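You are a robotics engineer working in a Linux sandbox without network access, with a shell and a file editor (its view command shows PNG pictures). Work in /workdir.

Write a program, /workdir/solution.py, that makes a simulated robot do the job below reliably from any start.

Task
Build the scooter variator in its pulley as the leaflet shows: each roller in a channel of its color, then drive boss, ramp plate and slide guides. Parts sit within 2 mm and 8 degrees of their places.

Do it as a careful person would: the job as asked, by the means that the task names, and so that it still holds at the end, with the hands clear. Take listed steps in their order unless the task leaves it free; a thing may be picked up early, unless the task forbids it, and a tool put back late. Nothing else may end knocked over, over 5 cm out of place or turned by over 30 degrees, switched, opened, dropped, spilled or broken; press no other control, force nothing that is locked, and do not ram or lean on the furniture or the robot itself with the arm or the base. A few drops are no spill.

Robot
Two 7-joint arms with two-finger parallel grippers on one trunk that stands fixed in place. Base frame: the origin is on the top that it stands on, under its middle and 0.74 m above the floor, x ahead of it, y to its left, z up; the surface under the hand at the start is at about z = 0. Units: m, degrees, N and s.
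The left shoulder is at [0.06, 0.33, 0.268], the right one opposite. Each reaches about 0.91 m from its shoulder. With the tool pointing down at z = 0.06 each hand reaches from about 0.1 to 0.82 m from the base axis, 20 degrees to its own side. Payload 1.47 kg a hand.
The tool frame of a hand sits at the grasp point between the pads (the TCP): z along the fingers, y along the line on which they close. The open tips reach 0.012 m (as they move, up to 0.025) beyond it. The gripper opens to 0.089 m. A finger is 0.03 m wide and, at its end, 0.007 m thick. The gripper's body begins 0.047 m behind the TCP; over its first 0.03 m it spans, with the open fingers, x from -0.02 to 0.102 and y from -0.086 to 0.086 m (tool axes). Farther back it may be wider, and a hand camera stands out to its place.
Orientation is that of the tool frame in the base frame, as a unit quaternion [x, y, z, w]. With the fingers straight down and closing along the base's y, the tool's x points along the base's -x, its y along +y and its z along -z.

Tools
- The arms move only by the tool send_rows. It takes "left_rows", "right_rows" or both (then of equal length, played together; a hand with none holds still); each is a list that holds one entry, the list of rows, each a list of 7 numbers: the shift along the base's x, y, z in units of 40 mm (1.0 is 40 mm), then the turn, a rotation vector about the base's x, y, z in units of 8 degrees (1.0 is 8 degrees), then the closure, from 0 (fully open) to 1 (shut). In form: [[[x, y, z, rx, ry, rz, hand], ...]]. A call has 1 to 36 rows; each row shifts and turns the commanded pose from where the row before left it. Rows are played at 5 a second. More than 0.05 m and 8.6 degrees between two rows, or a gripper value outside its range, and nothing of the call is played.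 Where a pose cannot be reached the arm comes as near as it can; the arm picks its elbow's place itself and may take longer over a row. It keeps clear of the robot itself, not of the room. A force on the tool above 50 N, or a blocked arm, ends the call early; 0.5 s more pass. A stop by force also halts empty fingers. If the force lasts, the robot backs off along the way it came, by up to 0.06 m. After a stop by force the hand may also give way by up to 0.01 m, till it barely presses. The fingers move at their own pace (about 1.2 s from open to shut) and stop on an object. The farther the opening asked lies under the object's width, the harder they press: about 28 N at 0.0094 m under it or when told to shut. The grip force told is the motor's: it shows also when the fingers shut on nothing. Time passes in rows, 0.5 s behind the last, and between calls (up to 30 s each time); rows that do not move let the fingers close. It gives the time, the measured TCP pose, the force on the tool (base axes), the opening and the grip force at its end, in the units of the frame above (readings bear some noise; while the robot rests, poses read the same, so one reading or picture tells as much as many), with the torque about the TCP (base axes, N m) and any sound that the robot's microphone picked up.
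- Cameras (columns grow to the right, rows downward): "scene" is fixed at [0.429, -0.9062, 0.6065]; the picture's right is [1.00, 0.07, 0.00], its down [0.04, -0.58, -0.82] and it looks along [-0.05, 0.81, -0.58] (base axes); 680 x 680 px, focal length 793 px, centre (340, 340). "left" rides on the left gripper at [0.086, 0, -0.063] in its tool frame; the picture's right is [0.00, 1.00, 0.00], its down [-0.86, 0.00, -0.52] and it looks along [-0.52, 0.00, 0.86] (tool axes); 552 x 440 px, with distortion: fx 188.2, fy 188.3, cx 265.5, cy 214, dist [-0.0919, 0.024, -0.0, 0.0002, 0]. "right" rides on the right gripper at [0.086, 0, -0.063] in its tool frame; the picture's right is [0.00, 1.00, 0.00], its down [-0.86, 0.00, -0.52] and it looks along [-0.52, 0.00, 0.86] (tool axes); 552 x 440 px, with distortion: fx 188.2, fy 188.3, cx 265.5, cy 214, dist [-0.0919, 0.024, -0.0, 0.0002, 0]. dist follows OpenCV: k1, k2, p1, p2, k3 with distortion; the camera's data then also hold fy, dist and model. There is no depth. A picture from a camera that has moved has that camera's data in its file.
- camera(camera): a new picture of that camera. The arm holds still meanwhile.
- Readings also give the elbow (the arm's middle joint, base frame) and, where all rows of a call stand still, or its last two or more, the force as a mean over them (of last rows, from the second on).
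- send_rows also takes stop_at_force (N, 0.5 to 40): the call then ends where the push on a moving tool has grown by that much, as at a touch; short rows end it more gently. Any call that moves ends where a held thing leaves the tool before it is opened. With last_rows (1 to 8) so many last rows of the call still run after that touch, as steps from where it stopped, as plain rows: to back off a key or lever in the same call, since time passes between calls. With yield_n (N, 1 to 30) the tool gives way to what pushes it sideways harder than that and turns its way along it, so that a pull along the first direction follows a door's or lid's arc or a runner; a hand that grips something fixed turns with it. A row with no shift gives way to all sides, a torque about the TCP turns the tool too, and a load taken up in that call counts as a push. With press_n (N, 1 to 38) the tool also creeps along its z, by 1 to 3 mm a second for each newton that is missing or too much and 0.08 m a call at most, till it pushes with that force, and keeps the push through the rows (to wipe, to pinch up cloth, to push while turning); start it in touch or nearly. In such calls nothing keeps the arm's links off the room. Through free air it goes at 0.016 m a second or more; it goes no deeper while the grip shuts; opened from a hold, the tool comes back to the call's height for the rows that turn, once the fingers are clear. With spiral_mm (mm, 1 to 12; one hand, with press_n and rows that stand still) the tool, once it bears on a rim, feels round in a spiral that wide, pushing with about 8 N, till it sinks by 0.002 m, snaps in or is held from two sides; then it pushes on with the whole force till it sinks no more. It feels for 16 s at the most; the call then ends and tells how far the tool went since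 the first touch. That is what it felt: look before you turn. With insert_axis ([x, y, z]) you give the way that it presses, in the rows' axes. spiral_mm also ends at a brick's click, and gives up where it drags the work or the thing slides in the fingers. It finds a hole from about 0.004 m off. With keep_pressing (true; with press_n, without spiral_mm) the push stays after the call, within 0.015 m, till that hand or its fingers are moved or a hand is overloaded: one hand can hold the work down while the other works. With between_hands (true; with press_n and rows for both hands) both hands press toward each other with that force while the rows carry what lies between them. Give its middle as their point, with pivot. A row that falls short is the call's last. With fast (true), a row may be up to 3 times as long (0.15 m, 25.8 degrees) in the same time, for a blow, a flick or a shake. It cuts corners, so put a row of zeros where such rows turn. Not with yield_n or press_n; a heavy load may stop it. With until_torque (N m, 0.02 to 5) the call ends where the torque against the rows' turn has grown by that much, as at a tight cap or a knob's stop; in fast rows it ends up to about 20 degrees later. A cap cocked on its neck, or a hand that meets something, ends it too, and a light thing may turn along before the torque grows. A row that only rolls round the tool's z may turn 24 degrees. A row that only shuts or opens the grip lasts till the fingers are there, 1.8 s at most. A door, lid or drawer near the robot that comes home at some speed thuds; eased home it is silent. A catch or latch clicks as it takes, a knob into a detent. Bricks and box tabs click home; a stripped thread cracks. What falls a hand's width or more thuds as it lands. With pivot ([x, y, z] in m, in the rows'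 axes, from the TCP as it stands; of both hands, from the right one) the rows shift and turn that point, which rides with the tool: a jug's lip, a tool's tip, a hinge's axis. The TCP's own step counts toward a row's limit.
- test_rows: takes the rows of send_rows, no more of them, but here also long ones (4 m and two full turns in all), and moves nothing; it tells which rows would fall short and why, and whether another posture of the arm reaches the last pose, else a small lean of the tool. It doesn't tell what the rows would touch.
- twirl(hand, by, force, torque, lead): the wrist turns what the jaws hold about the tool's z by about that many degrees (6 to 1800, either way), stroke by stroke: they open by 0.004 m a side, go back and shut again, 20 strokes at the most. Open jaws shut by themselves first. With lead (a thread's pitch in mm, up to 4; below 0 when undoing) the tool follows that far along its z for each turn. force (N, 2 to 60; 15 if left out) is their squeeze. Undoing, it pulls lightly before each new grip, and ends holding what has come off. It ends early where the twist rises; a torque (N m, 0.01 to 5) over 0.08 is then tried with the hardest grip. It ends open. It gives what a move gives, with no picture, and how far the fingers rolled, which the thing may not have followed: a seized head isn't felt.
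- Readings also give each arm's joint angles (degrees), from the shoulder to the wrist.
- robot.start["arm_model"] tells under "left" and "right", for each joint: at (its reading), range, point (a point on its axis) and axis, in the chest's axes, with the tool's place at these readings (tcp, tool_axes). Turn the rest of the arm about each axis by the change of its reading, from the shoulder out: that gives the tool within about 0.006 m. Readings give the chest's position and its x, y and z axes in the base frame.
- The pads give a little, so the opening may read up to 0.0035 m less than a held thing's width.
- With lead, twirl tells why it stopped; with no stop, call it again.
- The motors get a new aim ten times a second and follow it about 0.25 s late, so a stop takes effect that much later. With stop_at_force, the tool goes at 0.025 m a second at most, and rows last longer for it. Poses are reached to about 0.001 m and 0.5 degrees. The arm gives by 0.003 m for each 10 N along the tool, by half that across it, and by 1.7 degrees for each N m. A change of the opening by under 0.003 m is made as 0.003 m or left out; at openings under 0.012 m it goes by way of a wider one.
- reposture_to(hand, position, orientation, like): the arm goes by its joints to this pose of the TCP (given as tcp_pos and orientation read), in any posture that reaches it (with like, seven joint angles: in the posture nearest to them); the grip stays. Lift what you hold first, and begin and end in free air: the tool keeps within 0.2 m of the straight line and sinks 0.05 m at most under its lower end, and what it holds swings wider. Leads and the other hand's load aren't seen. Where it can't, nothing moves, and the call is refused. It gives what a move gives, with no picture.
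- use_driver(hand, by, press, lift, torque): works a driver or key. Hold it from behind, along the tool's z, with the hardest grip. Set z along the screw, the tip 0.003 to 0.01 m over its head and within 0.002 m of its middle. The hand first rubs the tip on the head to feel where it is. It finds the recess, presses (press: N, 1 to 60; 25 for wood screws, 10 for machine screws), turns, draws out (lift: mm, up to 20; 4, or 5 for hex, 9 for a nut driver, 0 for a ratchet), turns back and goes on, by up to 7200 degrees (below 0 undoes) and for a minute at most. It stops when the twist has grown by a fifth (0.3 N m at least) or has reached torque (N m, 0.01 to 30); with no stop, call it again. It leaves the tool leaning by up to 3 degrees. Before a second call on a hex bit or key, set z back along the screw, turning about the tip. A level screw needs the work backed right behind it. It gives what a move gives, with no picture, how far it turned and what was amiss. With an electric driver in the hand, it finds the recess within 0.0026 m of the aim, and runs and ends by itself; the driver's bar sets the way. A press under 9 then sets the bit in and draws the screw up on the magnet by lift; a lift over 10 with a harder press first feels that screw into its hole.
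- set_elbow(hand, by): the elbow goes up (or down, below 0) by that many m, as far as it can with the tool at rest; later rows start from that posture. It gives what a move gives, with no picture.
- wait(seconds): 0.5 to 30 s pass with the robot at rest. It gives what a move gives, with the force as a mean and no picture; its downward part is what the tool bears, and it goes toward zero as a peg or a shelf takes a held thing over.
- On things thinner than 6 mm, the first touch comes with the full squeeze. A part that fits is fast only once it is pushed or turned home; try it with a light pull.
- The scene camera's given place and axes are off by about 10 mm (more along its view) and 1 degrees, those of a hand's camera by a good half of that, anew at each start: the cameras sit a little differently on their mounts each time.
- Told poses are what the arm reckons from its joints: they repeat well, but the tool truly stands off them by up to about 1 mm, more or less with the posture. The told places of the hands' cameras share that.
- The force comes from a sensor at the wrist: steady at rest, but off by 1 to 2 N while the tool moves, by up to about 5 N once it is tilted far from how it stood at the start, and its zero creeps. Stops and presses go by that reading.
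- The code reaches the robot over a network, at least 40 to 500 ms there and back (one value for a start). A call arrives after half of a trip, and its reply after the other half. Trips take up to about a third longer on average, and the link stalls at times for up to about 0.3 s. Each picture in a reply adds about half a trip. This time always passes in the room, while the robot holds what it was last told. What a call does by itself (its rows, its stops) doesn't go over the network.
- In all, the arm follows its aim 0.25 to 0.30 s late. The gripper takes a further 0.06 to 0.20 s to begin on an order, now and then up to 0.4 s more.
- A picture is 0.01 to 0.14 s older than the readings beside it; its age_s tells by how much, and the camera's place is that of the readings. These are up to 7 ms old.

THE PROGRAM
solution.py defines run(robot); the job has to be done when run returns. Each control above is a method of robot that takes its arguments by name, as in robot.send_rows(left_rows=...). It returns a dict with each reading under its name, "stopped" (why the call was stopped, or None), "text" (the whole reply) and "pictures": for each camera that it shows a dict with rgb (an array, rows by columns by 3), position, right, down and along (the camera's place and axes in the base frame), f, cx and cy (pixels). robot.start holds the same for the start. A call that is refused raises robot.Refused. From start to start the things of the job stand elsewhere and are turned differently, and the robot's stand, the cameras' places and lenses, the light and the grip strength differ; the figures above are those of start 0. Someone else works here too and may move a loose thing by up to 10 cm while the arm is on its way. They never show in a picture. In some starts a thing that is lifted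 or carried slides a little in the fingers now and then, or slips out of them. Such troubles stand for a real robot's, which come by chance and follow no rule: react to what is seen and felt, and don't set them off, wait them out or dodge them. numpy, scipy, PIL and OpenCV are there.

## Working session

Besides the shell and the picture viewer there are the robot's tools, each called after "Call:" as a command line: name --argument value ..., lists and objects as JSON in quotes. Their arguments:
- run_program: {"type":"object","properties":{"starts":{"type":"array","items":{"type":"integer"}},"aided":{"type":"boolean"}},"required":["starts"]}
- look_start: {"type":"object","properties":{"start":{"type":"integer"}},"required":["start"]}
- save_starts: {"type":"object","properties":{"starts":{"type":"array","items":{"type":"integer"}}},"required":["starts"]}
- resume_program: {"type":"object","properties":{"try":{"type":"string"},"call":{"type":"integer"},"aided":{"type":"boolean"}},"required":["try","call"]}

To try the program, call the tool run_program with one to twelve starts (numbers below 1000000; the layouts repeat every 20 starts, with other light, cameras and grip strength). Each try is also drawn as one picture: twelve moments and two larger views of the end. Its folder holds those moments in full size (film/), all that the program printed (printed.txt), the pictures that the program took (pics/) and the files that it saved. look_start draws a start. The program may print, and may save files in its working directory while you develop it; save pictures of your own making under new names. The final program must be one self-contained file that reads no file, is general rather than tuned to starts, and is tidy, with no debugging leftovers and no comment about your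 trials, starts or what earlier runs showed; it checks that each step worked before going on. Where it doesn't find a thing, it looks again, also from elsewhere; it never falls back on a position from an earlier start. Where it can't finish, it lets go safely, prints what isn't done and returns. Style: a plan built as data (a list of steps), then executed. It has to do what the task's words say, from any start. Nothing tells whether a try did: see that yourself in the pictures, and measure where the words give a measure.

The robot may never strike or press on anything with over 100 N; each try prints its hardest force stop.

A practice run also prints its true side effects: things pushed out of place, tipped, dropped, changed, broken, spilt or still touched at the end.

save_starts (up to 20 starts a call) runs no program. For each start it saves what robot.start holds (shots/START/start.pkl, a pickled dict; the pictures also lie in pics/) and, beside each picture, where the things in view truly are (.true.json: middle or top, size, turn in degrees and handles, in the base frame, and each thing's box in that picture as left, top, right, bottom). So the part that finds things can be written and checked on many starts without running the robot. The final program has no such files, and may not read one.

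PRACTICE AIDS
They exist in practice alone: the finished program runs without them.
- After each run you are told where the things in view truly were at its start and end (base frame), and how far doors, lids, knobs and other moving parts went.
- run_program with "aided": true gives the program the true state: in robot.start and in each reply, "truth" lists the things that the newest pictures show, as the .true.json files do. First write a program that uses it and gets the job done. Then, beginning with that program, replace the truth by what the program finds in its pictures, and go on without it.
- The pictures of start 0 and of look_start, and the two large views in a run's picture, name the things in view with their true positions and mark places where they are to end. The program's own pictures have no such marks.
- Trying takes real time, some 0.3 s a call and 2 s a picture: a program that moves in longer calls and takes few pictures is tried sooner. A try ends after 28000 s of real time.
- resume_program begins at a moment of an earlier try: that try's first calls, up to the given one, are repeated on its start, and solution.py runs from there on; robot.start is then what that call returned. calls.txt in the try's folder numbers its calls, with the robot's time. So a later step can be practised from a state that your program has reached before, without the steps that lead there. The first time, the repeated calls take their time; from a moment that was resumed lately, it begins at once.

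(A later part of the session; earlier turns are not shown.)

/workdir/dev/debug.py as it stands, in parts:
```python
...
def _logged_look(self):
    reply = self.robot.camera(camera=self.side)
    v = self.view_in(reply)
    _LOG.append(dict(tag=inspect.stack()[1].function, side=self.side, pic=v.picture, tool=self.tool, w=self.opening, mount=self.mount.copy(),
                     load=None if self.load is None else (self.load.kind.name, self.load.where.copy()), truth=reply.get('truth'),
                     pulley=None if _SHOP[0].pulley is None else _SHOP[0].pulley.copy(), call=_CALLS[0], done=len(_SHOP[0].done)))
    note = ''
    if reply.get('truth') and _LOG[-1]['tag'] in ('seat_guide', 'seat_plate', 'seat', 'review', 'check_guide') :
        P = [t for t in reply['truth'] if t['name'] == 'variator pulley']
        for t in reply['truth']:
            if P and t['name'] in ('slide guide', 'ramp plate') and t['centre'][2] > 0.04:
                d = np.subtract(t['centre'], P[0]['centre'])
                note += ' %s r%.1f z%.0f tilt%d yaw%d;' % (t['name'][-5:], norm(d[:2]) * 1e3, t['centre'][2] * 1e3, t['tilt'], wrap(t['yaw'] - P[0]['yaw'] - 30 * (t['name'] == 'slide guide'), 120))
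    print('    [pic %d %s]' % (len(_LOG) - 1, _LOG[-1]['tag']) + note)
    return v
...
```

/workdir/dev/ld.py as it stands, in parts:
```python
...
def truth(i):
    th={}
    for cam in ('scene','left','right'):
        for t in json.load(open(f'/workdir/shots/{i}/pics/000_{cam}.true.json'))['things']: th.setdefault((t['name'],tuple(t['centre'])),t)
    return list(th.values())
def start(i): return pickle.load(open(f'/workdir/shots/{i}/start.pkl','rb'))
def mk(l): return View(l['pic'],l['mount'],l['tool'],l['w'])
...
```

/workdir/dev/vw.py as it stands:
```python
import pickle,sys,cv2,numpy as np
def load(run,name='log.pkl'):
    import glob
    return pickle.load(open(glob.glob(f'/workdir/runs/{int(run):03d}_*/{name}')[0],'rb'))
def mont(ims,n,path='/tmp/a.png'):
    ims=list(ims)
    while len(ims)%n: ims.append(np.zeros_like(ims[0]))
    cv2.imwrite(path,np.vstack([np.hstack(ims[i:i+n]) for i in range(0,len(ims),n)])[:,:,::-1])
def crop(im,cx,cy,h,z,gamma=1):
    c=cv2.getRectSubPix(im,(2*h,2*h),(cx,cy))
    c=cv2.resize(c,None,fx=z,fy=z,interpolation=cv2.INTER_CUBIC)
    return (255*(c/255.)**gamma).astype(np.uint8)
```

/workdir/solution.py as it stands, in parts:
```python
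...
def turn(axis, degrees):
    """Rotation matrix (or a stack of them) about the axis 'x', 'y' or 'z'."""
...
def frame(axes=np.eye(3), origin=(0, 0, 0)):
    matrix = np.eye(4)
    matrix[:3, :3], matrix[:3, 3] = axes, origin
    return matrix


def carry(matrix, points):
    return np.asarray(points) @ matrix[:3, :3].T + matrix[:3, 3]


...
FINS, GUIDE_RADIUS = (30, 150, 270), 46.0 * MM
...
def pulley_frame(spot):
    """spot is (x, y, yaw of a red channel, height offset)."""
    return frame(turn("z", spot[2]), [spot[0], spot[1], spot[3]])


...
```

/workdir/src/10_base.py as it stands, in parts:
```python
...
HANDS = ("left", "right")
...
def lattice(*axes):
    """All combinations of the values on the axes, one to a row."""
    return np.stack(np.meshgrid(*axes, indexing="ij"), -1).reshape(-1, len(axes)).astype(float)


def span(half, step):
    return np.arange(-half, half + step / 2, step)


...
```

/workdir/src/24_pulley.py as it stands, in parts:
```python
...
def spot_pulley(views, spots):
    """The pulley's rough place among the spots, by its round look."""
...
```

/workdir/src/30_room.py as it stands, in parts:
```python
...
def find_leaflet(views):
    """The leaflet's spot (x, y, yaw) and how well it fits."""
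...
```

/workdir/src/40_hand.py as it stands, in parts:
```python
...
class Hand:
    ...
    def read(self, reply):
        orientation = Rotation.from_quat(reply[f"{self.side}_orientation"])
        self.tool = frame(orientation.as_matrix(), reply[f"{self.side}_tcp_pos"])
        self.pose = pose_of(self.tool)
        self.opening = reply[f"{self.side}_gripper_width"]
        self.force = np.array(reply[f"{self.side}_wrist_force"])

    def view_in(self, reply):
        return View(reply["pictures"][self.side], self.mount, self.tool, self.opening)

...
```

```bash
cd /workdir && cat src/60_job.py
```

```text
# ---------------------------------------------------------------- the job

@dataclass(frozen=True)
class Step:
    kind: Kind
    angle: float = 0.0      # where its seat lies round the pulley

    def __str__(self):
        return self.kind.name + (f" at {self.angle:.0f} degrees" if self.kind not in (BOSS, PLATE) else "")


PLAN = [*(Step(RED, angle) for angle in CHANNELS["red"]),
        *(Step(YELLOW, angle) for angle in CHANNELS["yellow"]),
        Step(BOSS),
        Step(PLATE),
        *(Step(GUIDE, angle) for angle in FINS)]

CELL = 0.01
CELLS = lattice(np.arange(0, 0.85, CELL), span(0.85, CELL), [0]).reshape(85, -1, 3)


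class Workshop:
    def __init__(self, robot):
        self.robot = robot
        self.hands = [Hand(robot, side) for side in HANDS]
        self.hand = self.room = self.pulley = None
        self.parts, self.done = [], []
        self.bare = np.zeros(CELLS.shape[:2], bool)

    @property
    def covered(self):
        return Step(PLATE) in self.done

    # ------------------------------------------------------------ getting about

    def posts(self, but=None):
        return [(*self.pulley[:2], 0.061, 0.066), (*self.pulley[:2], 0.082, 0.022),
                *(part.post for part in self.parts if part is not but and part.doubt < 1.5)]

    def gaps(self, poses, balls, posts=()):
        return (self.room.gap(ball_centres(poses, balls), posts) - balls[:, 3]).min(-1)

    def ease(self, hand, poses):
        """How well the poses suit the arm: below 0 not at all, 1 at best."""
        return np.minimum(hand.slack(poses), self.gaps(poses, HAND_BALLS) / 0.015)

    def way(self, hand, start, goal, gate=None):
        balls = hand.balls()
        for way in hand.ways(start, goal, gate):
            poses = np.vstack([way[0], in_steps(way, 0.02, 10)])
            if all(spare.min() >= min(0.0, spare[0]) for spare in (self.gaps(poses, balls), hand.slack(poses))):
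                return way

    def travel(self, hand, options, gate=None):
        """Goes to the first pose of the first option whose poses are all in reach; returns its index."""
        asked = 0
        for index, poses in enumerate(options[:60]):
            for through in dict.fromkeys((gate and tuple(gate), None)):
                way = self.way(hand, hand.pose, poses[0], through and (np.array(through[:2]), through[2]))
                if way is not None and asked < 12:
                    asked += 1
                    if hand.reaches([*way, *poses[1:]]):
                        stopped = hand.move(*way)
                        if stopped:
                            raise Failed(f"the {hand.side} hand was stopped on its way: {stopped}")
                        return index
        raise NoWay(f"the {hand.side} hand finds no way")

    def visit(self, hand, poses, merit=0.0):
        """Goes to the one of these poses that is best to reach."""
        ease = self.ease(hand, poses)
        merit = merit + ease - abs(hand.roll(poses) - hand.roll(hand.pose)) / 300
        self.travel(hand, [[poses[i]] for i in np.argsort(-merit) if ease[i] > 0])

    def park(self, hand):
        outward = np.sign(hand.shoulder[1])
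        out, radius, roll = lattice(np.arange(-40, 91, 10), [0.24, 0.3], [-90, 0, 90]).T
        places = hand.shoulder * [1, 1, 0] + polar(radius, outward * out, 0.46)
        self.visit(hand, np.column_stack([places, outward * out + 180 + roll, 0 * roll]), out / 30 - radius * 3)

    def take_over(self, hand):
        """Makes this the working hand, with the other out of its way."""
        if hand is not self.hand:
            self.park(next(other for other in self.hands if other is not hand))
            self.hand = hand
        if not hand.calibrated:
            self.calibrate(hand)

    # ------------------------------------------------------------ looking

    def note(self, view):
        """Remembers the bare mat and the loose parts that the view shows."""
        mat = view.sample(np.where(view.clear, view.looks["mat"], np.nan), CELLS)
        steep = norm((CELLS - view.position)[..., :2]) < 1.3 * view.position[2]
        self.bare = np.where(steep & np.isfinite(mat), mat > 0.5, self.bare)
        for part in (part for kind in KINDS for part in blobs(view, kind)):
            hidden = self.room.leaflet_gap(np.linspace(view.position, part.position, 30)).min() < 0
            taken = min(norm(part.position[:2] - post[:2]) - post[2] for post in [*ROBOT_POSTS, self.posts()[1]]) < 0
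            if hidden or taken or self.room.wall_gap(part.position) < 0.1:
                continue
            known = [other for other in self.parts if other.kind is part.kind
                     and norm((other.position - part.position)[:2]) < part.kind.radius + 0.012]
            if not known:
                self.parts.append(part)
            elif part.doubt < known[0].doubt + 0.05 and known[0].where is None:
                known[0].position, known[0].doubt = part.position, part.doubt

    def look_round(self):
        views = [hand.view_in(self.robot.start) for hand in self.hands]
        leaflet, fit = find_leaflet(views)
        self.room = Room(leaflet)
        for view in views:
            self.room.note_mat(view)
        spot, fit = spot_pulley(views, lattice(np.arange(0.1, 0.7, 0.006), span(0.6, 0.006), [0]))
        self.pulley = np.r_[spot, 0.0]
        for view in views:
            self.note(view)

    def calibrate(self, hand):
        """Looks at the pulley from several sides, to learn how the camera sits on the hand."""
        views, spots = [], []
        centre, yaws = self.pulley, np.arange(0, 120, 3)
        for k, roll in enumerate(np.linspace(100, -100, 5) * (1 if hand.roll(hand.pose) > 0 else -1)):
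            radius, aside, twist = lattice([0.04, 0.02], np.arange(-180, 180, 30), [-30, 0, 30]).T
            places = polar(radius, 144 * k + aside, (0.115, 0.145)[k % 2]) + [*centre[:2], 0]
            poses = np.column_stack([places, bearing(places - hand.shoulder) + 180 + roll + twist, 0 * twist])
            self.visit(hand, poses, 30 * radius - abs(aside) / 200 - abs(twist) / 100)
            view = hand.look()
            spot, fit = match_marks(view, centre, 0.024, yaws, self.covered)
            if fit > 0.4:
                views.append(view)
                spots.append(spot)
                centre, yaws = spots[0], spots[0][2] + span(6, 3)
        if len(views) < 3:
            raise Failed("the pulley's marks are not seen")
        spot, mount, agreeing = fit_pulley(views, spots, hand.mount, self.covered)
        print("calibrated", hand.side, spot.round(4), mount.round(4), agreeing)
        if any(other.calibrated for other in self.hands):
            spot[2] = self.pulley[2] + wrap(spot[2] - self.pulley[2], 120)
        self.pulley, hand.mount, hand.calibrated = spot, mount, True
        for view in views:
            self.note(view)

    def see_pulley(self, view):
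        spot, fit = match_marks(view, self.pulley, 0.002, self.pulley[2] + span(6, 3), self.covered)
        spot, _, agreeing = fit_pulley([view], [spot], rim_only=self.covered)
        print("  pulley", ((spot - self.pulley) * [1000, 1000, 1, 1000]).round(2), round(fit, 2), agreeing)
        if agreeing >= 15:
            self.pulley = spot

    def look_down_on(self, hand, point, height=0.1):
        yaw, ahead, z = lattice(np.arange(0, 360, 20), [0.08, 0.055, 0.03], [height, height + 0.06]).T
        poses = np.column_stack([polar(ahead, yaw, z) + [*point[:2], 0], yaw, 0 * yaw])
        self.visit(hand, poses, 30 * ahead - 15 * z)
        return hand.look()

    def search(self, kind):
        """Takes pictures from high up, from one place after another, till such a part shows."""
        hand = self.hand
        for aside, yaw in itertools.product((0, 0.2), (0, 120, 240)):
            places = np.column_stack([self.pulley[:2] + lattice(span(0.2, 0.1), span(0.2, 0.1)), np.full(25, 0.28)])
            poses = np.column_stack([places, np.full(25, yaw), np.zeros(25)])
            wanted = self.pulley[:2] + polar(aside, yaw + 90)[:2]
            try:
                self.visit(hand, poses, -5 * norm(places[:, :2] - wanted))
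            except NoWay:
                continue
            view = hand.look()
            self.room.note_mat(view)
            self.note(view)
            if any(part.kind is kind for part in self.parts):
                return
        raise Failed(f"no {kind.name} is seen")

    def examine(self, hand, part):
        """Looks at a part from close by, from above and from the side; returns the views."""
        kind, points = part.kind, []
        views = [self.look_down_on(hand, part.position)]
        while len(points) < 2:
            near = [seen.position for seen in blobs(views[-1], kind) if norm(seen.position - part.position) < 0.03]
            if not near:
                self.parts.remove(part)
                self.note(views[-1])
                raise Failed(f"the {kind.name} is not where it was seen")
            part.position = min(near, key=lambda position: norm(position - part.position))
            points.append(part.position)
            if len(points) == 1:
                yaw, back, z = lattice(hand.pose[3] + span(160, 20), [0.0, 0.02], [0.1, 0.15]).T
                poses = np.column_stack([polar(-back, yaw, z) + part.position * [1, 1, 0], yaw, 0 * yaw])
                self.visit(hand, poses, -15 * z)
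                views.append(hand.look())
        centre, miss = crossing(views, points)
        fit = identify(views, kind, centre)
        print("  examined", (centre * 1000).round(1), round(miss * 1000, 1), (fit.where[:3, 3] * 1000).round(1),
              bearing(fit.where[:3, 0]).round(1), "up", fit.where[2, :3].round(2), round(fit.misfit, 3))
        part.where, part.doubt = fit.where, 0.0
        part.position = carry(fit.where, corners(kind.solids)).mean(0)
        part.clutter = clutter_round(views, kind, fit.where)
        self.note(views[0])
        return views

    # ------------------------------------------------------------ planning

    def seats(self, step):
        seat = SEATS[step.kind.shape]
        return [pulley_frame(self.pulley) @ frame(turn("z", step.angle)) @ frame(axes, seat.origin) for axes in seat.turns]

    def endings(self, hand, step, load, start):
        """For each way of seating the load: the hand's pose and its merit, nan if out of reach."""
        poses = np.array([load.pose_for(seat) for seat in self.seats(step)])
        poses[:, 2] += FINGER_HALF_WIDTH * np.sin(np.radians(abs(poses[:, 4])))
        ease = self.ease(hand, poses)
        merit = ease - abs(poses[:, 4]) / 15 - abs(hand.roll(poses) - hand.roll(start)) / 600
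        return poses, np.where(ease > 0, merit, np.nan)

    def grasps(self, hand, step, part, direct):
        """The hand's grasps of a part with their merits, the best first.

        Direct ones lead straight to the seat; the others set it down better first."""
        kind = part.kind
        usual = frame(ATTITUDES[kind.shape][0][0], part.position * [1, 1, kind.shape == "roller"])
        where = usual if part.where is None else part.where
        if direct and tilt_of(kind, where[2, 2]) > (15 if kind.shape == "roller" else 3):
            return []
        found = []
        for pinch, spare in itertools.product(PINCHES[kind.shape][:1 if direct else None], (0.014, 0.007)):
            poses, cover = pinch_poses(kind, pinch, where, direct)
            balls = hand_balls(pinch.width + spare)
            ease, gaps = self.ease(hand, poses), self.gaps(poses, balls, self.posts(but=part))
            cramped = np.minimum(self.gaps(poses, balls, part.clutter), gaps).clip(None, 0.002) - 0.002
            merit = ease + 2 * np.sqrt(cover) + 250 * cramped + 30 * spare - abs(poses[:, 4]) / (25 if direct else 80)
            if not direct:
                x, _, z = (where[:3, 2] @ tool_axes(poses)).T
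                leans = np.radians(np.linspace(LEANS[0], LEANS[-1], 19))[:, None]
                merit -= tilt_of(kind, np.sin(leans) * x - np.cos(leans) * z).min(0) / 15 + 3
            for i in np.flatnonzero((ease > 0) & (gaps > 0)):
                ending = self.endings(hand, step, load_of(kind, tool_frame(poses[i]), where), poses[i])[1] if direct else [0]
                if np.isfinite(ending).any():
                    found.append((merit[i] + np.nanmax(ending), Grasp(poses[i], pinch.width, pinch.width + spare, cover[i])))
        return sorted(found, key=lambda option: -option[0])

    def choose(self, step, parts):
        """The part to take next, the hand for it, and whether it can go straight to its seat."""
        choices = []
        for direct in (True, False):
            for part, hand in itertools.product(parts, self.hands):
                grasps = self.grasps(hand, step, part, direct)
                if grasps:
                    merit = grasps[0][0] + 0.7 * (hand is self.hand) - 2 * part.doubt
                    choices.append((merit - 4 * part.refused.count((hand.side, direct)), part, hand, direct))
        print("  choices", [(round(m, 1), p.position[:2].round(2).tolist(), h.side, d) for m, p, h, d in sorted(choices, key=lambda c: -c[0])[:3]])
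        return max(choices, key=lambda choice: choice[0])[1:] if choices else None

    # ------------------------------------------------------------ handling

    def pick(self, hand, step, part, views, direct):
        kind = part.kind
        grasps = [grasp for _, grasp in self.grasps(hand, step, part, direct)]
        grasp = grasps[self.travel(hand, [[hand.aloft(grasp.pose), grasp.pose] for grasp in grasps])]
        hand.set_opening(grasp.opening)
        hand.move(hand.aloft(grasp.pose, part.position[2] * 2 + 0.012), step=0.02, rest=2)
        view = hand.look()
        fit = refit([views[0], view], kind, part.where)
        print("  again", ((fit.where - part.where)[:3, 3] * 1000).round(1), bearing(fit.where[:3, 0]).round(1), round(fit.misfit, 3),
              "grasp", grasp.pose[3:].round(), grasp.width, grasp.opening, round(grasp.cover, 2))
        fit.where = rested(kind, fit.where)
        pose = pose_of(fit.where @ np.linalg.inv(part.where) @ tool_frame(grasp.pose))
        hand.move(raised(pose, hand.pose[2] - pose[2] - 0.005), step=0.015, rest=2)
        if hand.feel_to(raised(pose, 0.004), 5) or hand.move(pose, step=0.002, rest=2):
            raise Failed(f"the fingers met something beside the {kind.name}")
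        hand.set_opening(0.0)
        print("  gripped", hand.opening, ((hand.pose - pose)[:3] * 1000).round(1), hand.force)
        self.parts.remove(part)
        if abs(hand.opening - grasp.width) > 0.004:
            raise Failed(f"the fingers missed the {kind.name}")
        hand.load = load_of(kind, hand.tool, fit.where)
        if hand.move(hand.aloft(hand.pose)):
            raise Failed(f"the {kind.name} was not lifted")

    def set_down(self, hand, step):
        """Puts the load on a free place of the mat, as upright as the hand can turn it."""
        load = hand.load
        free = CELL * cv2.distanceTransform(self.bare.astype(np.uint8), cv2.DIST_L2, 5)[::3, ::3]
        places = CELLS[::3, ::3][free > load.kind.radius + 0.03]
        places = places[self.room.gap(places + 0.005 * UP, self.posts()) > 0.004]
        fitter = max(self.hands, key=lambda other: other.slack(np.r_[self.seats(step)[0][:2, 3], 0.08, other.facing(self.pulley), 0]))
        handy = np.minimum(*(abs(norm(places[:, :2] - fitter.shoulder[:2]) - 0.42).clip(0.15) - 0.15,) * 2)
        cost = 3 * norm(places[:, :2] - hand.pose[:2]) + 30 * handy + 10 * (0.16 - norm(places[:, :2] - self.pulley[:2])).clip(0)
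        order = np.argsort(cost)[:25]
        index, yaw, lean = lattice(order, np.arange(0, 360, 30), np.arange(-42, 55, 6)).T
        poses = np.column_stack([places[index.astype(int)], yaw, lean])
        axes, balls = tool_axes(poses), hand_balls(hand.opening + 0.012)
        part_low = (load.points @ axes[:, 2].T).min(0)
        hand_low = (balls[:, :3] @ axes[:, 2].T - balls[:, 3:]).min(0)
        poses[:, :3] -= axes @ load.points.mean(0) * [1, 1, 0] + np.minimum(part_low, hand_low)[:, None] * UP
        ease = np.minimum(self.ease(hand, poses), self.gaps(raised(poses, 0.016), balls, self.posts()) / 0.015)
        merit = ease - cost[index.astype(int)] - tilt_of(load.kind, axes[:, 2] @ load.where[:3, 2]) / 10 \
            - 200 * (part_low - hand_low).clip(0) - abs(lean) / 100 - abs(hand.roll(poses) - hand.roll(hand.pose)) / 400
        poses = [poses[i] for i in np.argsort(-merit) if ease[i] > 0]
        pose = poses[self.travel(hand, [[hand.aloft(pose), pose] for pose in poses[:60]])]
        hand.move(raised(pose, 0.014))
        touched = hand.feel_to(raised(pose, -0.004), 4)
        print("  set down", pose.round(3), touched, ((hand.pose - pose)[:3] * 1000).round(1))
        self.parts.append(Part(load.kind, carry(hand.tool, load.points).mean(0), 0.0))
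        self.let_go(hand, 0.012)

    def let_go(self, hand, spare):
        hand.set_opening(hand.opening + spare)
        hand.load = None
        hand.move(hand.aloft(hand.pose), step=0.012)
        hand.set_opening(FULL_OPENING)

    def bring(self, hand, step):
        """Carries the load over its seat; returns which of the seat's turns it is to take."""
        poses, merit = self.endings(hand, step, hand.load, hand.pose)
        order = [i for i in np.argsort(-merit) if np.isfinite(merit[i])]
        gate = None if step.kind in (BOSS, PLATE) else (*self.pulley[:2], 0.11)
        return order[self.travel(hand, [[hand.aloft(poses[i]), poses[i]] for i in order], gate)]

    def seat_plate(self, hand, step, turned):
        for height in (SEATS["plate"].entry, 0.0, 0.0, 0.0, None):
            view = hand.look()
            self.see_pulley(view)
            plate, agreeing = fit_plate(view, hand.tool @ hand.load.where)
            offsets = np.array(list(notch_offsets(self.pulley, plate).values()))
            print("  plate", agreeing, (offsets * 1000).round(2).tolist(), (plate[2, 3] * 1000).round(1))
            hand.load.where = np.linalg.inv(hand.tool) @ plate
            if height is None or (height == 0 and abs(offsets).max() < 0.0006):
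                return
            pose = self.endings(hand, step, hand.load, hand.pose)[0][turned]
            if height:
                hand.home_in(raised(pose, height))
            else:
                hand.move(raised(pose, 0.005), rest=2)
            touched = hand.feel_to(pose, 6)
            print("  down", touched, ((hand.pose - pose) * [1000, 1000, 1000, 1, 1]).round(1), hand.force)

    def seat_guide(self, hand, step, turned):
        view = hand.look()
        self.see_pulley(view)
        plate, agreeing = fit_plate(view, self.seats(Step(PLATE))[0])
        outward, sideways = notch_offsets(self.pulley, plate)[step.angle]
        print("  notch", agreeing, round(outward * 1000, 2), round(sideways * 1000, 2))
        seat = self.seats(step)[0]
        def at(*offset):
            return hand.load.pose_for(seat @ frame(origin=offset))
        def show(tag, touched):
            print("   ", tag, touched, (carry(np.linalg.inv(seat) @ hand.tool, hand.load.where[:3, 3]) * 1000).round(1), (hand.force @ seat[:3, :3]).round(1))
        hand.home_in(at(-0.001, 0, 0.013)); show("A", None)
        show("B", hand.feel_to(at(-0.001, 0, 0.007), 4))
        show("C", hand.feel_to(at(0.002, 1.5 * sideways, 0.0065), 4))
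        show("D", hand.feel_to(at(0.0015, 1.5 * sideways, 0.003), 8))
        show("E", hand.feel_to(at(0.0005, 0, 0.0003), 8))
        hand.look()

    def seat(self, hand, step):
        seat, turned = SEATS[step.kind.shape], self.bring(hand, step)
        if step.kind is PLATE:
            self.done.append(step)
            self.seat_plate(hand, step, turned)
        elif step.kind is GUIDE:
            self.seat_guide(hand, step, turned)
        else:
            self.see_pulley(hand.look())
            pose = self.endings(hand, step, hand.load, hand.pose)[0][turned]
            hand.home_in(raised(pose, seat.entry))
            touched = hand.feel_to(pose, seat.force)
            print("  down", touched, ((hand.pose - pose)[:3] * 1000).round(1), hand.force)
        self.let_go(hand, 0.0032 if step.kind.shape == "roller" else 0.008)
        self.done.append(step)
        if step.kind is GUIDE:
            hand.look()
        view = self.look_down_on(hand, self.pulley, 0.11)
        self.see_pulley(view)
        if self.covered:
            plate, agreeing = fit_plate(view, self.seats(Step(PLATE))[0])
            print("  overhead plate", agreeing, (np.array(list(notch_offsets(self.pulley, plate).values())) * 1000).round(2).tolist())

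    def attempt(self, step):
        choice = None
        for _ in range(2):
            choice = choice or self.choose(step, [part for part in self.parts if part.kind is step.kind])
            if not choice:
                self.parts = [part for part in self.parts if part.kind is not step.kind]
                self.search(step.kind)
        if not choice:
            raise Failed(f"no {step.kind.name} is in reach")
        part, hand, direct = choice
        self.take_over(hand)
        views = self.examine(hand, part)
        choice = self.choose(step, [part])
        if choice and choice[1] is hand:
            direct = choice[2]
            part.refused.append((hand.side, direct))
            self.pick(hand, step, part, views, direct)
            (self.seat if direct else self.set_down)(hand, step)


def run(robot):
    shop = Workshop(robot)
    shop.look_round()
    shop.take_over(min(shop.hands, key=lambda hand: norm(hand.shoulder[:2] - shop.pulley[:2])))
    work(shop)


def work(shop):
    for step in PLAN:
        for attempt in range(8):
            if step in shop.done:
                break
            print(step)
            try:
                shop.attempt(step)
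            except Failed as trouble:
                print("  !!", trouble)
                hand = shop.hand
                if hand.load is not None and hand.opening > 0.008:
                    shop.set_down(hand, step)
                elif hand.closure > 0:
                    hand.load = None
                    hand.move(hand.aloft(hand.pose))
                    hand.set_opening(FULL_OPENING)
                    shop.note(hand.look())
        else:
            return
```

View /workdir/start0/pics/000_scene.png

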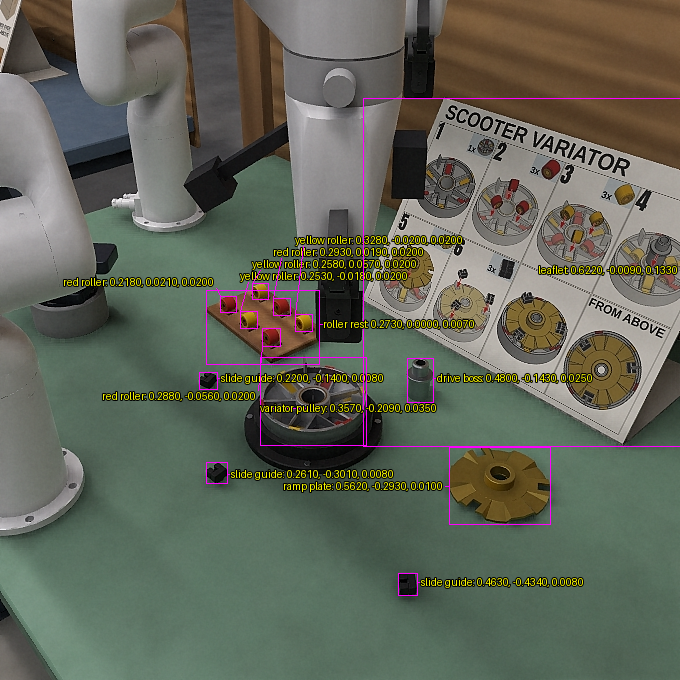

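```bash
cd /workdir && cat > /tmp/t.py <<'E'
exec(open('/workdir/dev/ld.py').read())
class R: pass
for i in range(20):
    r=R(); r.start=start(i)
    hands=[Hand(r,s) for s in HANDS]
    views=[h.view_in(r.start) for h in hands]
    t0=time.time()
    leaflet,f1=find_leaflet(views)
    spot,f2=spot_pulley(views, lattice(np.arange(0.1, 0.7, 0.006), span(0.6, 0.006), [0]))
    T={t['name']:t for t in truth(i)}
    print(i,leaflet.round(3),round(f1,2),T['leaflet']['centre'],T['leaflet']['yaw'],spot.round(3),round(f2,2),T['variator pulley']['centre'],round(time.time()-t0,1), hands[0].pose.round(2), hands[1].pose.round(2))
print(r.start.keys())
E
python3 /tmp/t.py; cat runs/019_*/calls.txt | tail -5; ls runs/019_*/
```

```text
0 [  0.624  -0.005 -44.4  ] 2.84 [0.622, -0.009, 0.133] -44.0 [ 0.358 -0.204  0.   ] 3.77 [0.357, -0.209, 0.035] 0.7 [ 0.46 -0.    0.35  0.11  0.  ] [ 0.4  -0.4   0.3   0.11  0.  ]
1 [   0.575    0.16  -101.3  ] 2.62 [0.578, 0.161, 0.133] -101.0 [0.25  0.144 0.   ] 3.85 [0.255, 0.15, 0.035] 0.7 [ 0.38  0.51  0.31 -0.11  0.  ] [ 0.46  0.02  0.27 -0.11  0.  ]
2 [  0.597   0.223 -74.4  ] 2.24 [0.596, 0.228, 0.133] -75.0 [0.298 0.156 0.   ] 3.11 [0.305, 0.15, 0.035] 0.6 [0.07 0.73 0.36 0.   0.11] [ 0.46  0.03  0.35 -0.11  0.  ]
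3 [   0.564    0.183 -107.   ] 2.93 [0.561, 0.18, 0.133] -108.0 [0.256 0.144 0.   ] 3.83 [0.255, 0.15, 0.035] 0.6 [ 0.37  0.5   0.33 -0.11  0.  ] [0.5  0.03 0.29 0.   0.  ]
4 [  0.58    0.164 -97.9  ] 2.78 [0.584, 0.168, 0.133] -97.0 [0.262 0.144 0.   ] 3.25 [0.255, 0.15, 0.035] 0.6 [0.35 0.38 0.34 0.   0.  ] [0.39 0.06 0.33 0.   0.  ]
5 [  0.541  -0.022 -37.3  ] 2.75 [0.539, -0.024, 0.133] -38.0 [ 0.352 -0.198  0.   ] 3.35 [0.357, -0.209, 0.035] 0.6 [ 0.46 -0.03  0.26  0.    0.  ] [ 0.39 -0.51  0.3  -0.11  0.  ]
6 [  0.528   0.016 -80.7  ] 2.92 [0.528, 0.024, 0.133] -81.0 [0.208 0.096 0.   ] 3.93 [0.205, 0.1, 0.035] 0.7 [0.32 0.43 0.37 0.   0.  ] [ 0.39  0.03  0.33 -0.11  0.  ]
7 [   0.492   -0.047 -132.4  ] 3.17 [0.491, -0.054, 0.133] -133.0 [0.358 0.222 0.   ] 3.02 [0.357, 0.209, 0.035] 0.6 [0.4  0.5  0.28 0.   0.  ] [0.39 0.04 0.35 0.11 0.  ]
8 [   0.505    0.017 -134.   ] 3.18 [0.509, 0.013, 0.133] -135.0 [0.352 0.282 0.   ] 3.55 [0.357, 0.279, 0.035] 0.7 [ 0.41  0.51  0.3  -0.11  0.  ] [0.39 0.07 0.33 0.   0.  ]
9 [   0.638    0.021 -145.   ] 2.78 [0.636, 0.021, 0.133] -146.0 [0.352 0.204 0.   ] 3.46 [0.357, 0.209, 0.035] 0.7 [0.38 0.52 0.3  0.   0.  ] [0.46 0.01 0.31 0.   0.  ]
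10 [  0.613   0.085 -90.2  ] 2.59 [0.617, 0.094, 0.133] -89.0 [0.304 0.138 0.   ] 3.93 [0.305, 0.15, 0.035] 0.5 [0.4  0.5  0.28 0.   0.  ] [ 0.39  0.06  0.35 -0.11  0.  ]
11 [  0.497   0.047 -88.2  ] 3.18 [0.505, 0.05, 0.133] -88.0 [0.202 0.144 0.   ] 4.0 [0.205, 0.15, 0.035] 0.6 [ 0.19  0.71  0.33 -0.11  0.  ] [ 0.39  0.06  0.35 -0.11  0.  ]
12 [  0.589   0.078 -81.9  ] 2.27 [0.592, 0.077, 0.133] -83.0 [0.274 0.084 0.   ] 2.07 [0.255, 0.1, 0.035] 0.7 [0.42 0.48 0.27 0.   0.  ] [0.46 0.05 0.26 0.   0.  ]
13 [  0.606  -0.106 -50.1  ] 2.89 [0.614, -0.107, 0.133] -50.0 [ 0.346 -0.282  0.   ] 3.18 [0.357, -0.279, 0.035] 0.7 [ 0.39 -0.05  0.33  0.11  0.  ] [ 0.33 -0.47  0.36  0.    0.  ]
14 [  0.583   0.095 -94.   ] 2.56 [0.586, 0.082, 0.133] -94.0 [0.244 0.102 0.   ] 3.76 [0.255, 0.1, 0.035] 0.7 [ 0.37  0.53  0.3  -0.11 -0.11] [0.39 0.04 0.34 0.   0.  ]
15 [  0.586   0.095 -89.4  ] 2.43 [0.577, 0.092, 0.133] -90.0 [0.262 0.144 0.   ] 3.58 [0.255, 0.15, 0.035] 0.6 [ 0.41  0.35  0.26  0.   -0.11] [ 0.39 -0.03  0.29  0.11  0.  ]
16 [  0.452  -0.108 -47.6  ] 2.68 [0.461, -0.1, 0.133] -48.0 [ 0.352 -0.288  0.   ] 3.47 [0.357, -0.279, 0.035] 0.7 [ 0.39 -0.05  0.28  0.    0.  ] [ 0.34 -0.51  0.36 -0.11  0.  ]
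17 [  0.531   0.027 -92.8  ] 2.79 [0.526, 0.033, 0.133] -92.0 [0.208 0.102 0.   ] 4.05 [0.205, 0.1, 0.035] 0.7 [0.33 0.32 0.35 0.   0.  ] [ 0.46 -0.01  0.28 -0.23 -0.23]
18 [  0.517   0.003 -85.1  ] 3.18 [0.517, -0.002, 0.133] -84.0 [0.202 0.102 0.   ] 3.96 [0.205, 0.1, 0.035] 0.7 [ 0.37  0.51  0.36  0.11 -0.11] [ 0.38  0.07  0.33 -0.11  0.  ]
19 [   0.63     0.067 -136.6  ] 2.37 [0.64, 0.069, 0.133] -136.0 [0.358 0.21  0.   ] 3.51 [0.357, 0.209, 0.035] 0.7 [0.42 0.48 0.3  0.   0.  ] [ 0.46 -0.01  0.36  0.    0.  ]
dict_keys(['stopped', 'text', 'time', 'left_tcp_pos', 'left_orientation', 'left_wrist_force', 'left_ft_torque', 'left_gripper_width', 'left_finger_force', 'left_joint angles', 'left_elbow', 'right_tcp_pos', 'right_orientation', 'right_wrist_force', 'right_ft_torque', 'right_gripper_width', 'right_finger_force', 'right_joint angles', 'right_elbow', 'chest position', 'chest axes', 'pictures', 'arm_model'])
367 523.0 s send_rows
368 523.1 s camera
369 523.3 s test_rows
370 525.3 s send_rows
371 525.5 s camera
calls.txt
film
film.png
log.pkl
pics
printed.txt
solution.py
states.pkl
```

```bash
cd /workdir && tail -32 runs/021_*/solution.py | cut -c1-220; cat > /tmp/t.py <<'E'
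exec(open('/workdir/dev/ld.py').read())
for run in (20,21):
    L=load(run)
    for i,l in enumerate(L):
        v=mk(l); F=pulley_frame(l['pulley'])
        print(run,i,l['tag'],[ (carry(np.linalg.inv(F@frame(turn('z',a))),v.position)*1000).round().tolist() for a in FINS])
E
python3 /tmp/t.py; cat dev/vw.py
```

```text
def _restore(robot, blob):
    d = pickle.loads(base64.b64decode(blob)); s = Workshop(robot)
    s.pulley = d['pulley']; s.done = [PLAN[i] for i in d['done']]; s.room = Room(np.zeros(3)); s.room.__dict__.update(d['room'])
    s.bare = np.unpackbits(d['bare'])[:s.bare.size].reshape(s.bare.shape) > 0
    s.parts = [Part(KINDS[k], p, u) for k, p, u in d['parts']]; s.hand = s.hands[d['hand']]
    for h, (m, c, cl) in zip(s.hands, d['hands']): h.mount, h.calibrated, h.closure = m, c, cl
    return s
_run = run
def run(robot):
    try:
        _run(_Robot(robot))
    except Exception:
        print(traceback.format_exc())
    finally:
        pickle.dump(_LOG, open('log.pkl', 'wb')); pickle.dump(_STATES, open('states.pkl', 'wb'))
_BLOB=b'gASV+Q8AAAAAAAB9lCiMBnB1bGxleZSMFm51bXB5Ll9jb3JlLm11bHRpYXJyYXmUjAxfcmVjb25zdHJ1Y3SUk5SMBW51bXB5lIwHbmRhcnJheZSTlEsAhZRDAWKUh5RSlChLAUsEhZRoBYwFZHR5cGWUk5SMAmY4lImIh5RSlChLA4wBPJROTk5K/////0r/////SwB0lGKJQyBlIvld
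def _run(robot):
    _CALLS[0]=331
    work(_restore(robot,_BLOB))
def work(shop):
    hand=shop.hand
    shop.done=PLAN[:]
    v=shop.look_down_on(hand,shop.pulley,0.11); shop.see_pulley(v)
    for a in FINS:
        g=carry(pulley_frame(shop.pulley),polar(0.046,a,0.056))
        shop.look_down_on(hand,g,0.11)
        for side in (-90,90):
            yaw=shop.pulley[2]+a+side+span(20,10)
            poses=np.column_stack([polar(0.016,yaw,0.11)+g*[1,1,0],yaw,0*yaw])
            try: shop.visit(hand,poses,-abs(span(20,10))/10); hand.look()
            except NoWay: print('no way')

20 0 look_down_on [[-1.0, -3.0, 170.0], [-2.0, 2.0, 170.0], [3.0, 0.0, 170.0]]
20 1 look_down_on [[46.0, -3.0, 169.0], [-26.0, -38.0, 169.0], [-20.0, 42.0, 169.0]]
20 2 work [[46.0, -67.0, 168.0], [-81.0, -6.0, 168.0], [35.0, 74.0, 168.0]]
20 3 look_down_on [[-24.0, 37.0, 169.0], [44.0, 3.0, 169.0], [-20.0, -39.0, 169.0]]
20 4 work [[-81.0, 7.0, 169.0], [46.0, 67.0, 169.0], [35.0, -74.0, 169.0]]
20 5 work [[35.0, 73.0, 169.0], [46.0, -67.0, 169.0], [-81.0, -6.0, 169.0]]
20 6 look_down_on [[-21.0, -40.0, 169.0], [-25.0, 38.0, 169.0], [45.0, 2.0, 169.0]]
20 7 work [[35.0, -73.0, 169.0], [-81.0, 6.0, 169.0], [46.0, 67.0, 169.0]]
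20 8 work [[-80.0, -8.0, 168.0], [33.0, 73.0, 168.0], [47.0, -65.0, 168.0]]
21 0 look_down_on [[0.0, -3.0, 169.0], [-3.0, 1.0, 169.0], [3.0, 2.0, 169.0]]
21 1 look_down_on [[44.0, -3.0, 169.0], [-24.0, -37.0, 169.0], [-20.0, 40.0, 169.0]]
21 2 work [[48.0, -68.0, 169.0], [-82.0, -7.0, 169.0], [35.0, 75.0, 169.0]]
21 3 look_down_on [[-25.0, 38.0, 170.0], [46.0, 3.0, 170.0], [-21.0, -41.0, 170.0]]
21 4 work [[-80.0, 5.0, 169.0], [44.0, 66.0, 169.0], [35.0, -72.0, 169.0]]
21 5 work [[34.0, 73.0, 169.0], [46.0, -65.0, 169.0], [-80.0, -7.0, 169.0]]
21 6 look_down_on [[-21.0, -40.0, 170.0], [-24.0, 38.0, 170.0], [45.0, 2.0, 170.0]]
21 7 work [[35.0, -74.0, 169.0], [-81.0, 6.0, 169.0], [46.0, 68.0, 169.0]]
21 8 work [[-81.0, -7.0, 169.0], [34.0, 73.0, 169.0], [47.0, -66.0, 169.0]]
import pickle,sys,cv2,numpy as np
def load(run,name='log.pkl'):
    import glob
    return pickle.load(open(glob.glob(f'/workdir/runs/{int(run):03d}_*/{name}')[0],'rb'))
def mont(ims,n,path='/tmp/a.png'):
    ims=list(ims)
    while len(ims)%n: ims.append(np.zeros_like(ims[0]))
    cv2.imwrite(path,np.vstack([np.hstack(ims[i:i+n]) for i in range(0,len(ims),n)])[:,:,::-1])
def crop(im,cx,cy,h,z,gamma=1):
    c=cv2.getRectSubPix(im,(2*h,2*h),(cx,cy))
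    c=cv2.resize(c,None,fx=z,fy=z,interpolation=cv2.INTER_CUBIC)
    return (255*(c/255.)**gamma).astype(np.uint8)
```

```bash
cd /workdir && cat runs/019_*/printed.txt | cut -c1-200 | grep -v hypoth | head -120; grep -E "pulley|calibr" runs/015_*/printed.txt | cut -c1-150 | head -30
```

```text
ramp plate
    [state at call 233, cpu 0]
  choices [(np.float64(3.9), [0.38, -0.18], 'left', True), (np.float64(3.3), [0.38, -0.18], 'right', True), (np.float64(-0.1), [0.38, -0.18], 'left', False)]
    [pic 0 look_down_on]
    [pic 1 examine]
    tilted 1.0 0.073
  examined [ 393.3 -183.7    5.9] 0.2 [ 386.6 -178.2   -1.4] 41.2 up [0. 0. 1.] 0.075
  choices [(np.float64(4.9), [0.39, -0.18], 'left', True), (np.float64(4.2), [0.39, -0.18], 'right', True), (np.float64(0.8), [0.39, -0.18], 'left', False)]
    [pic 2 pick]
  again [ 0.  -0.   0.1] 41.3 0.18 grasp [41.  0.] 0.032 0.046 0.83
  gripped 0.0309 [ 0.7 -0.  -0.1] [-0.3 -0.5  0.6]
    [pic 3 seat_plate] plate r1.4 z82 tilt0 yaw0;
  pulley [-0.17  0.22  0.08 -0.12] 0.56 35.0
  plate 59 [[-0.92, -1.32], [-0.48, 1.12], [1.4, -0.48]] 72.8
  down False [-0.  -0.4  0.5  0.1  0.1] [ 0.5 -0.6 -1.9]
    [pic 4 seat_plate] plate r1.0 z55 tilt1 yaw1;
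  pulley [-0.08 -0.14 -0.07  0.28] 0.61 40.0
  plate 45 [[-0.37, 0.29], [-0.2, 1.25], [0.55, 0.62]] 45.5
  down False [-0.2 -0.5  0.1 -0.3 -0.1] [ 0.2 -0.5 -2.3]
    [pic 5 seat_plate] plate r0.0 z55 tilt1 yaw0;
  pulley [-0.1   0.25 -0.02 -0.03] 0.61 39.0
  plate 50 [[-0.24, -0.12], [0.22, -0.09], [0.01, -0.5]] 45.4
    [pic 6 look_down_on]
  pulley [-0.02 -0.47  0.04 -0.27] 0.8 50.0
  overhead plate 73 [[0.48, -0.25], [-0.44, -0.32], [-0.04, 0.52]]
slide guide at 30 degrees
    [state at call 267, cpu 3]
  choices [(np.float64(4.3), [0.4, 0.04], 'left', True), (np.float64(4.2), [0.31, 0.03], 'left', True), (np.float64(3.6), [0.4, 0.04], 'right', True)]
    [pic 7 look_down_on]
    [pic 8 examine]
    tilted 5.6 0.079
  examined [400.   45.3   7.3] 0.3 [399.6  45.8  -1. ] -14.9 up [0. 0. 1.] 0.085
  choices [(np.float64(4.6), [0.4, 0.05], 'left', True), (np.float64(4.0), [0.4, 0.05], 'right', True), (np.float64(1.0), [0.4, 0.05], 'left', False)]
    [pic 9 pick]
  again [-0.1  0.1 -1.1] -14.9 0.125 grasp [165.   0.] 0.017 0.031 0.67
  gripped 0.0173 [-0.   0.4  0.1] [ 0.4 -0.7  0.3]
    [pic 10 seat_guide] plate r1.0 z55 tilt0 yaw0; guide r44.4 z80 tilt0 yaw-1;
  pulley [-0.39 -0.19 -0.19  0.28] 0.65 26.0
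  notch 27 1.75 -0.03
    A None [-1.2 -0.  12.8] [-0.2 -0.3  0.3]
    B False [-0.6 -0.3  7.3] [-0.1 -0.4  0.2]
    C False [ 1.5 -0.2  6.4] [-0.4  0.3  1.2]
    D False [ 1.3 -0.1  2.7] [-0.1 -0.4  0.6]
    E False [0.6 0.3 0.5] [ 0.4 -0.8  0.2]
    [pic 11 seat_guide] plate r0.0 z55 tilt0 yaw-1; guide r45.3 z57 tilt0 yaw-1;
    [pic 12 seat] plate r0.0 z55 tilt0 yaw-1; guide r46.1 z56 tilt0 yaw0;
    [pic 13 look_down_on]
  pulley [ 0.76  0.7  -0.26 -0.16] 0.8 50.0
  overhead plate 56 [[0.17, -0.19], [-0.18, -0.18], [0.01, 0.12]]
slide guide at 150 degrees
    [state at call 302, cpu 6]
  choices [(np.float64(3.8), [0.31, 0.03], 'left', True), (np.float64(3.4), [0.31, 0.03], 'right', True), (np.float64(3.0), [0.16, -0.13], 'left', True)]
    [pic 14 look_down_on]
    [pic 15 examine]
    tilted 4.1 0.091
  examined [315.5  26.9   7.8] 0.3 [314.8  27.5  -1.4] -67.2 up [0. 0. 1.] 0.095
  choices [(np.float64(4.0), [0.32, 0.03], 'left', True), (np.float64(3.8), [0.32, 0.03], 'right', True), (np.float64(1.0), [0.32, 0.03], 'left', False)]
    [pic 16 pick]
  again [-0.1 -0.1 -0.2] -67.1 0.104 grasp [113.   0.] 0.017 0.031 0.67
  gripped 0.0167 [ 0.  -0.1  0.5] [0.3 0.  1. ]
    [pic 17 seat_guide] plate r0.0 z55 tilt0 yaw-1; guide r46.1 z56 tilt0 yaw0; guide r45.0 z79 tilt1 yaw0;
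  pulley [ 0.42 -0.3   0.04  0.22] 0.61 25.0
  notch 27 1.38 0.08
    A None [-1.3  0.  13.1] [0.1 0.4 0. ]
    B False [-0.7 -0.1  6.9] [0.1 0.6 0.2]
    C False [2.6 0.1 6.9] [-0.7  0.2  0.6]
    D False [1.2 0.1 2.9] [-0.7  0.7  0.2]
    E False [0.3 0.1 0.9] [0.3 0.2 0.7]
    [pic 18 seat_guide] plate r1.0 z55 tilt0 yaw0; guide r46.1 z56 tilt0 yaw0; guide r44.0 z57 tilt0 yaw0;
    [pic 19 seat] plate r1.0 z55 tilt0 yaw0; guide r46.1 z56 tilt0 yaw0; guide r45.0 z56 tilt0 yaw0;
    [pic 20 look_down_on]
  pulley [-1.2  -0.23  0.14 -0.17] 0.83 50.0
  overhead plate 35 [[0.09, -0.16], [-0.4, 0.38], [0.31, 0.53]]
slide guide at 270 degrees
    [state at call 337, cpu 10]
  choices [(np.float64(3.0), [0.16, -0.13], 'left', True), (np.float64(1.7), [0.16, -0.13], 'right', True), (np.float64(1.4), [0.32, 0.28], 'left', True)]
    [pic 21 look_down_on]
    [pic 22 examine]
    tilted 0.1 0.081
  examined [ 163.4 -130.1    8. ] 0.2 [ 162.3 -129.5   -0.1] -150.1 up [0. 0. 1.] 0.082
  choices [(np.float64(4.7), [0.16, -0.13], 'left', True), (np.float64(3.3), [0.16, -0.13], 'right', True), (np.float64(1.0), [0.16, -0.13], 'left', False)]
    [pic 23 pick]
  again [ 0.1 -0.1 -1.1] -150.0 0.096 grasp [30.  0.] 0.017 0.031 0.67
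  gripped 0.0167 [0.2 0.1 0.7] [ 0.5 -0.7  0.7]
    [pic 24 seat_guide] plate r1.0 z55 tilt0 yaw0; guide r46.1 z56 tilt0 yaw0; guide r46.6 z79 tilt0 yaw0; guide r45.0 z56 tilt0 yaw0;
  pulley [ 0.64  0.47 -0.1   0.33] 0.4 29.0
  notch 19 1.2 0.79
    A None [-0.9  0.3 13.5] [0.7 0.2 0.4]
    B False [-0.7 -0.9  6.5] [ 0.5 -0.1  0.6]
    [call 361 stop] stopped in row 2 (left hand): the force on the tool changed by as much as was asked; the commanded pose now lies on the row's line, as far along as the tool got
    C True [0.6 0.9 6.5] [-0.9  0.1  1. ]
    [call 362 stop] stopped in row 2 (left hand): the force on the tool changed by as much as was asked; the commanded pose now lies on the row's line, as far along as the tool got
    D True [0.3 0.9 5.5] [-1.8 -1.   2.1]
    [call 363 stop] stopped in row 2 (left hand): the force on the tool changed by as much as was asked; the commanded pose now lies on the row's line, as far along as the tool got
    E True [0.4 1.  5.4] [-2.  -1.   2.5]
    [pic 25 seat_guide] plate r1.0 z55 tilt0 yaw0; guide r46.5 z56 tilt0 yaw0; guide r46.3 z63 tilt0 yaw-1; guide r45.0 z56 tilt0 yaw0;
    [pic 26 seat] plate r1.0 z55 tilt0 yaw0; guide r46.5 z56 tilt0 yaw0; guide r46.3 z56 tilt0 yaw0; guide r45.0 z56 tilt0 yaw0;
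    [pic 27 look_down_on]
  pulley [ 0.37 -0.84  1.04 -0.27] 0.7 41.0
  overhead plate 26 [[0.08, 3.89], [-0.54, 4.03], [-0.1, 4.5]]
    [pic 0 calibrate]
    [pic 1 calibrate]
    [pic 2 calibrate]
    [pic 3 calibrate]
    [pic 4 calibrate]
calibrated left [ 0.3061  0.1495 29.9673  0.    ] [-0.0005  0.0009  0.0056 -0.2599  0.4627 -0.2318] 107.4
  pulley [-0.36  0.19 -0.09 -0.13] 0.48 64.0
  pulley [ 0.79  0.37  1.25 -0.28] 0.92 126.0
  pulley [-0.34 -0.16 -0.02 -0.01] 0.97 119.0
  pulley [-0.15 -0.23  1.37 -0.18] 0.91 121.0
  pulley [-0.2   0.51 -0.02  0.03] 0.42 61.0
  pulley [ 0.37 -1.59  2.98  0.  ] 0.89 116.0
  pulley [ 0.06  0.17  0.02 -0.08] 0.91 115.0
  pulley [-0.1   0.52 -2.04  0.23] 0.92 111.0
  pulley [ 0.21  0.44 -0.    0.01] 0.96 115.0
  pulley [-0.05  0.16 -0.9   0.08] 0.92 106.0
  pulley [-0.33 -0.03 -0.16  0.37] 0.41 52.0
  pulley [ 0.42 -0.5  -1.31 -0.65] 0.91 100.0
  pulley [-0.53  0.1  -0.06 -0.21] 0.6 80.0
  pulley [ 0.49 -0.13  0.04  0.46] 0.91 100.0
  pulley [-0.28  0.09  0.1   0.01] 0.58 44.0
  pulley [-0.01 -0.87 -0.33 -0.14] 0.72 43.0
  pulley [-0.07  0.01 -0.03  0.34] 0.65 26.0
  pulley [ 0.29  0.99 -2.57 -0.37] 0.79 50.0
  pulley [ 0.06 -0.49  0.05  0.26] 0.6 26.0
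  pulley [-0.48 -0.27  0.92 -0.18] 0.83 50.0
  pulley [ 0.19  0.82 -0.06  0.3 ] 0.39 29.0
  pulley [ 0.26 -0.6   0.3  -0.11] 0.69 40.0
```

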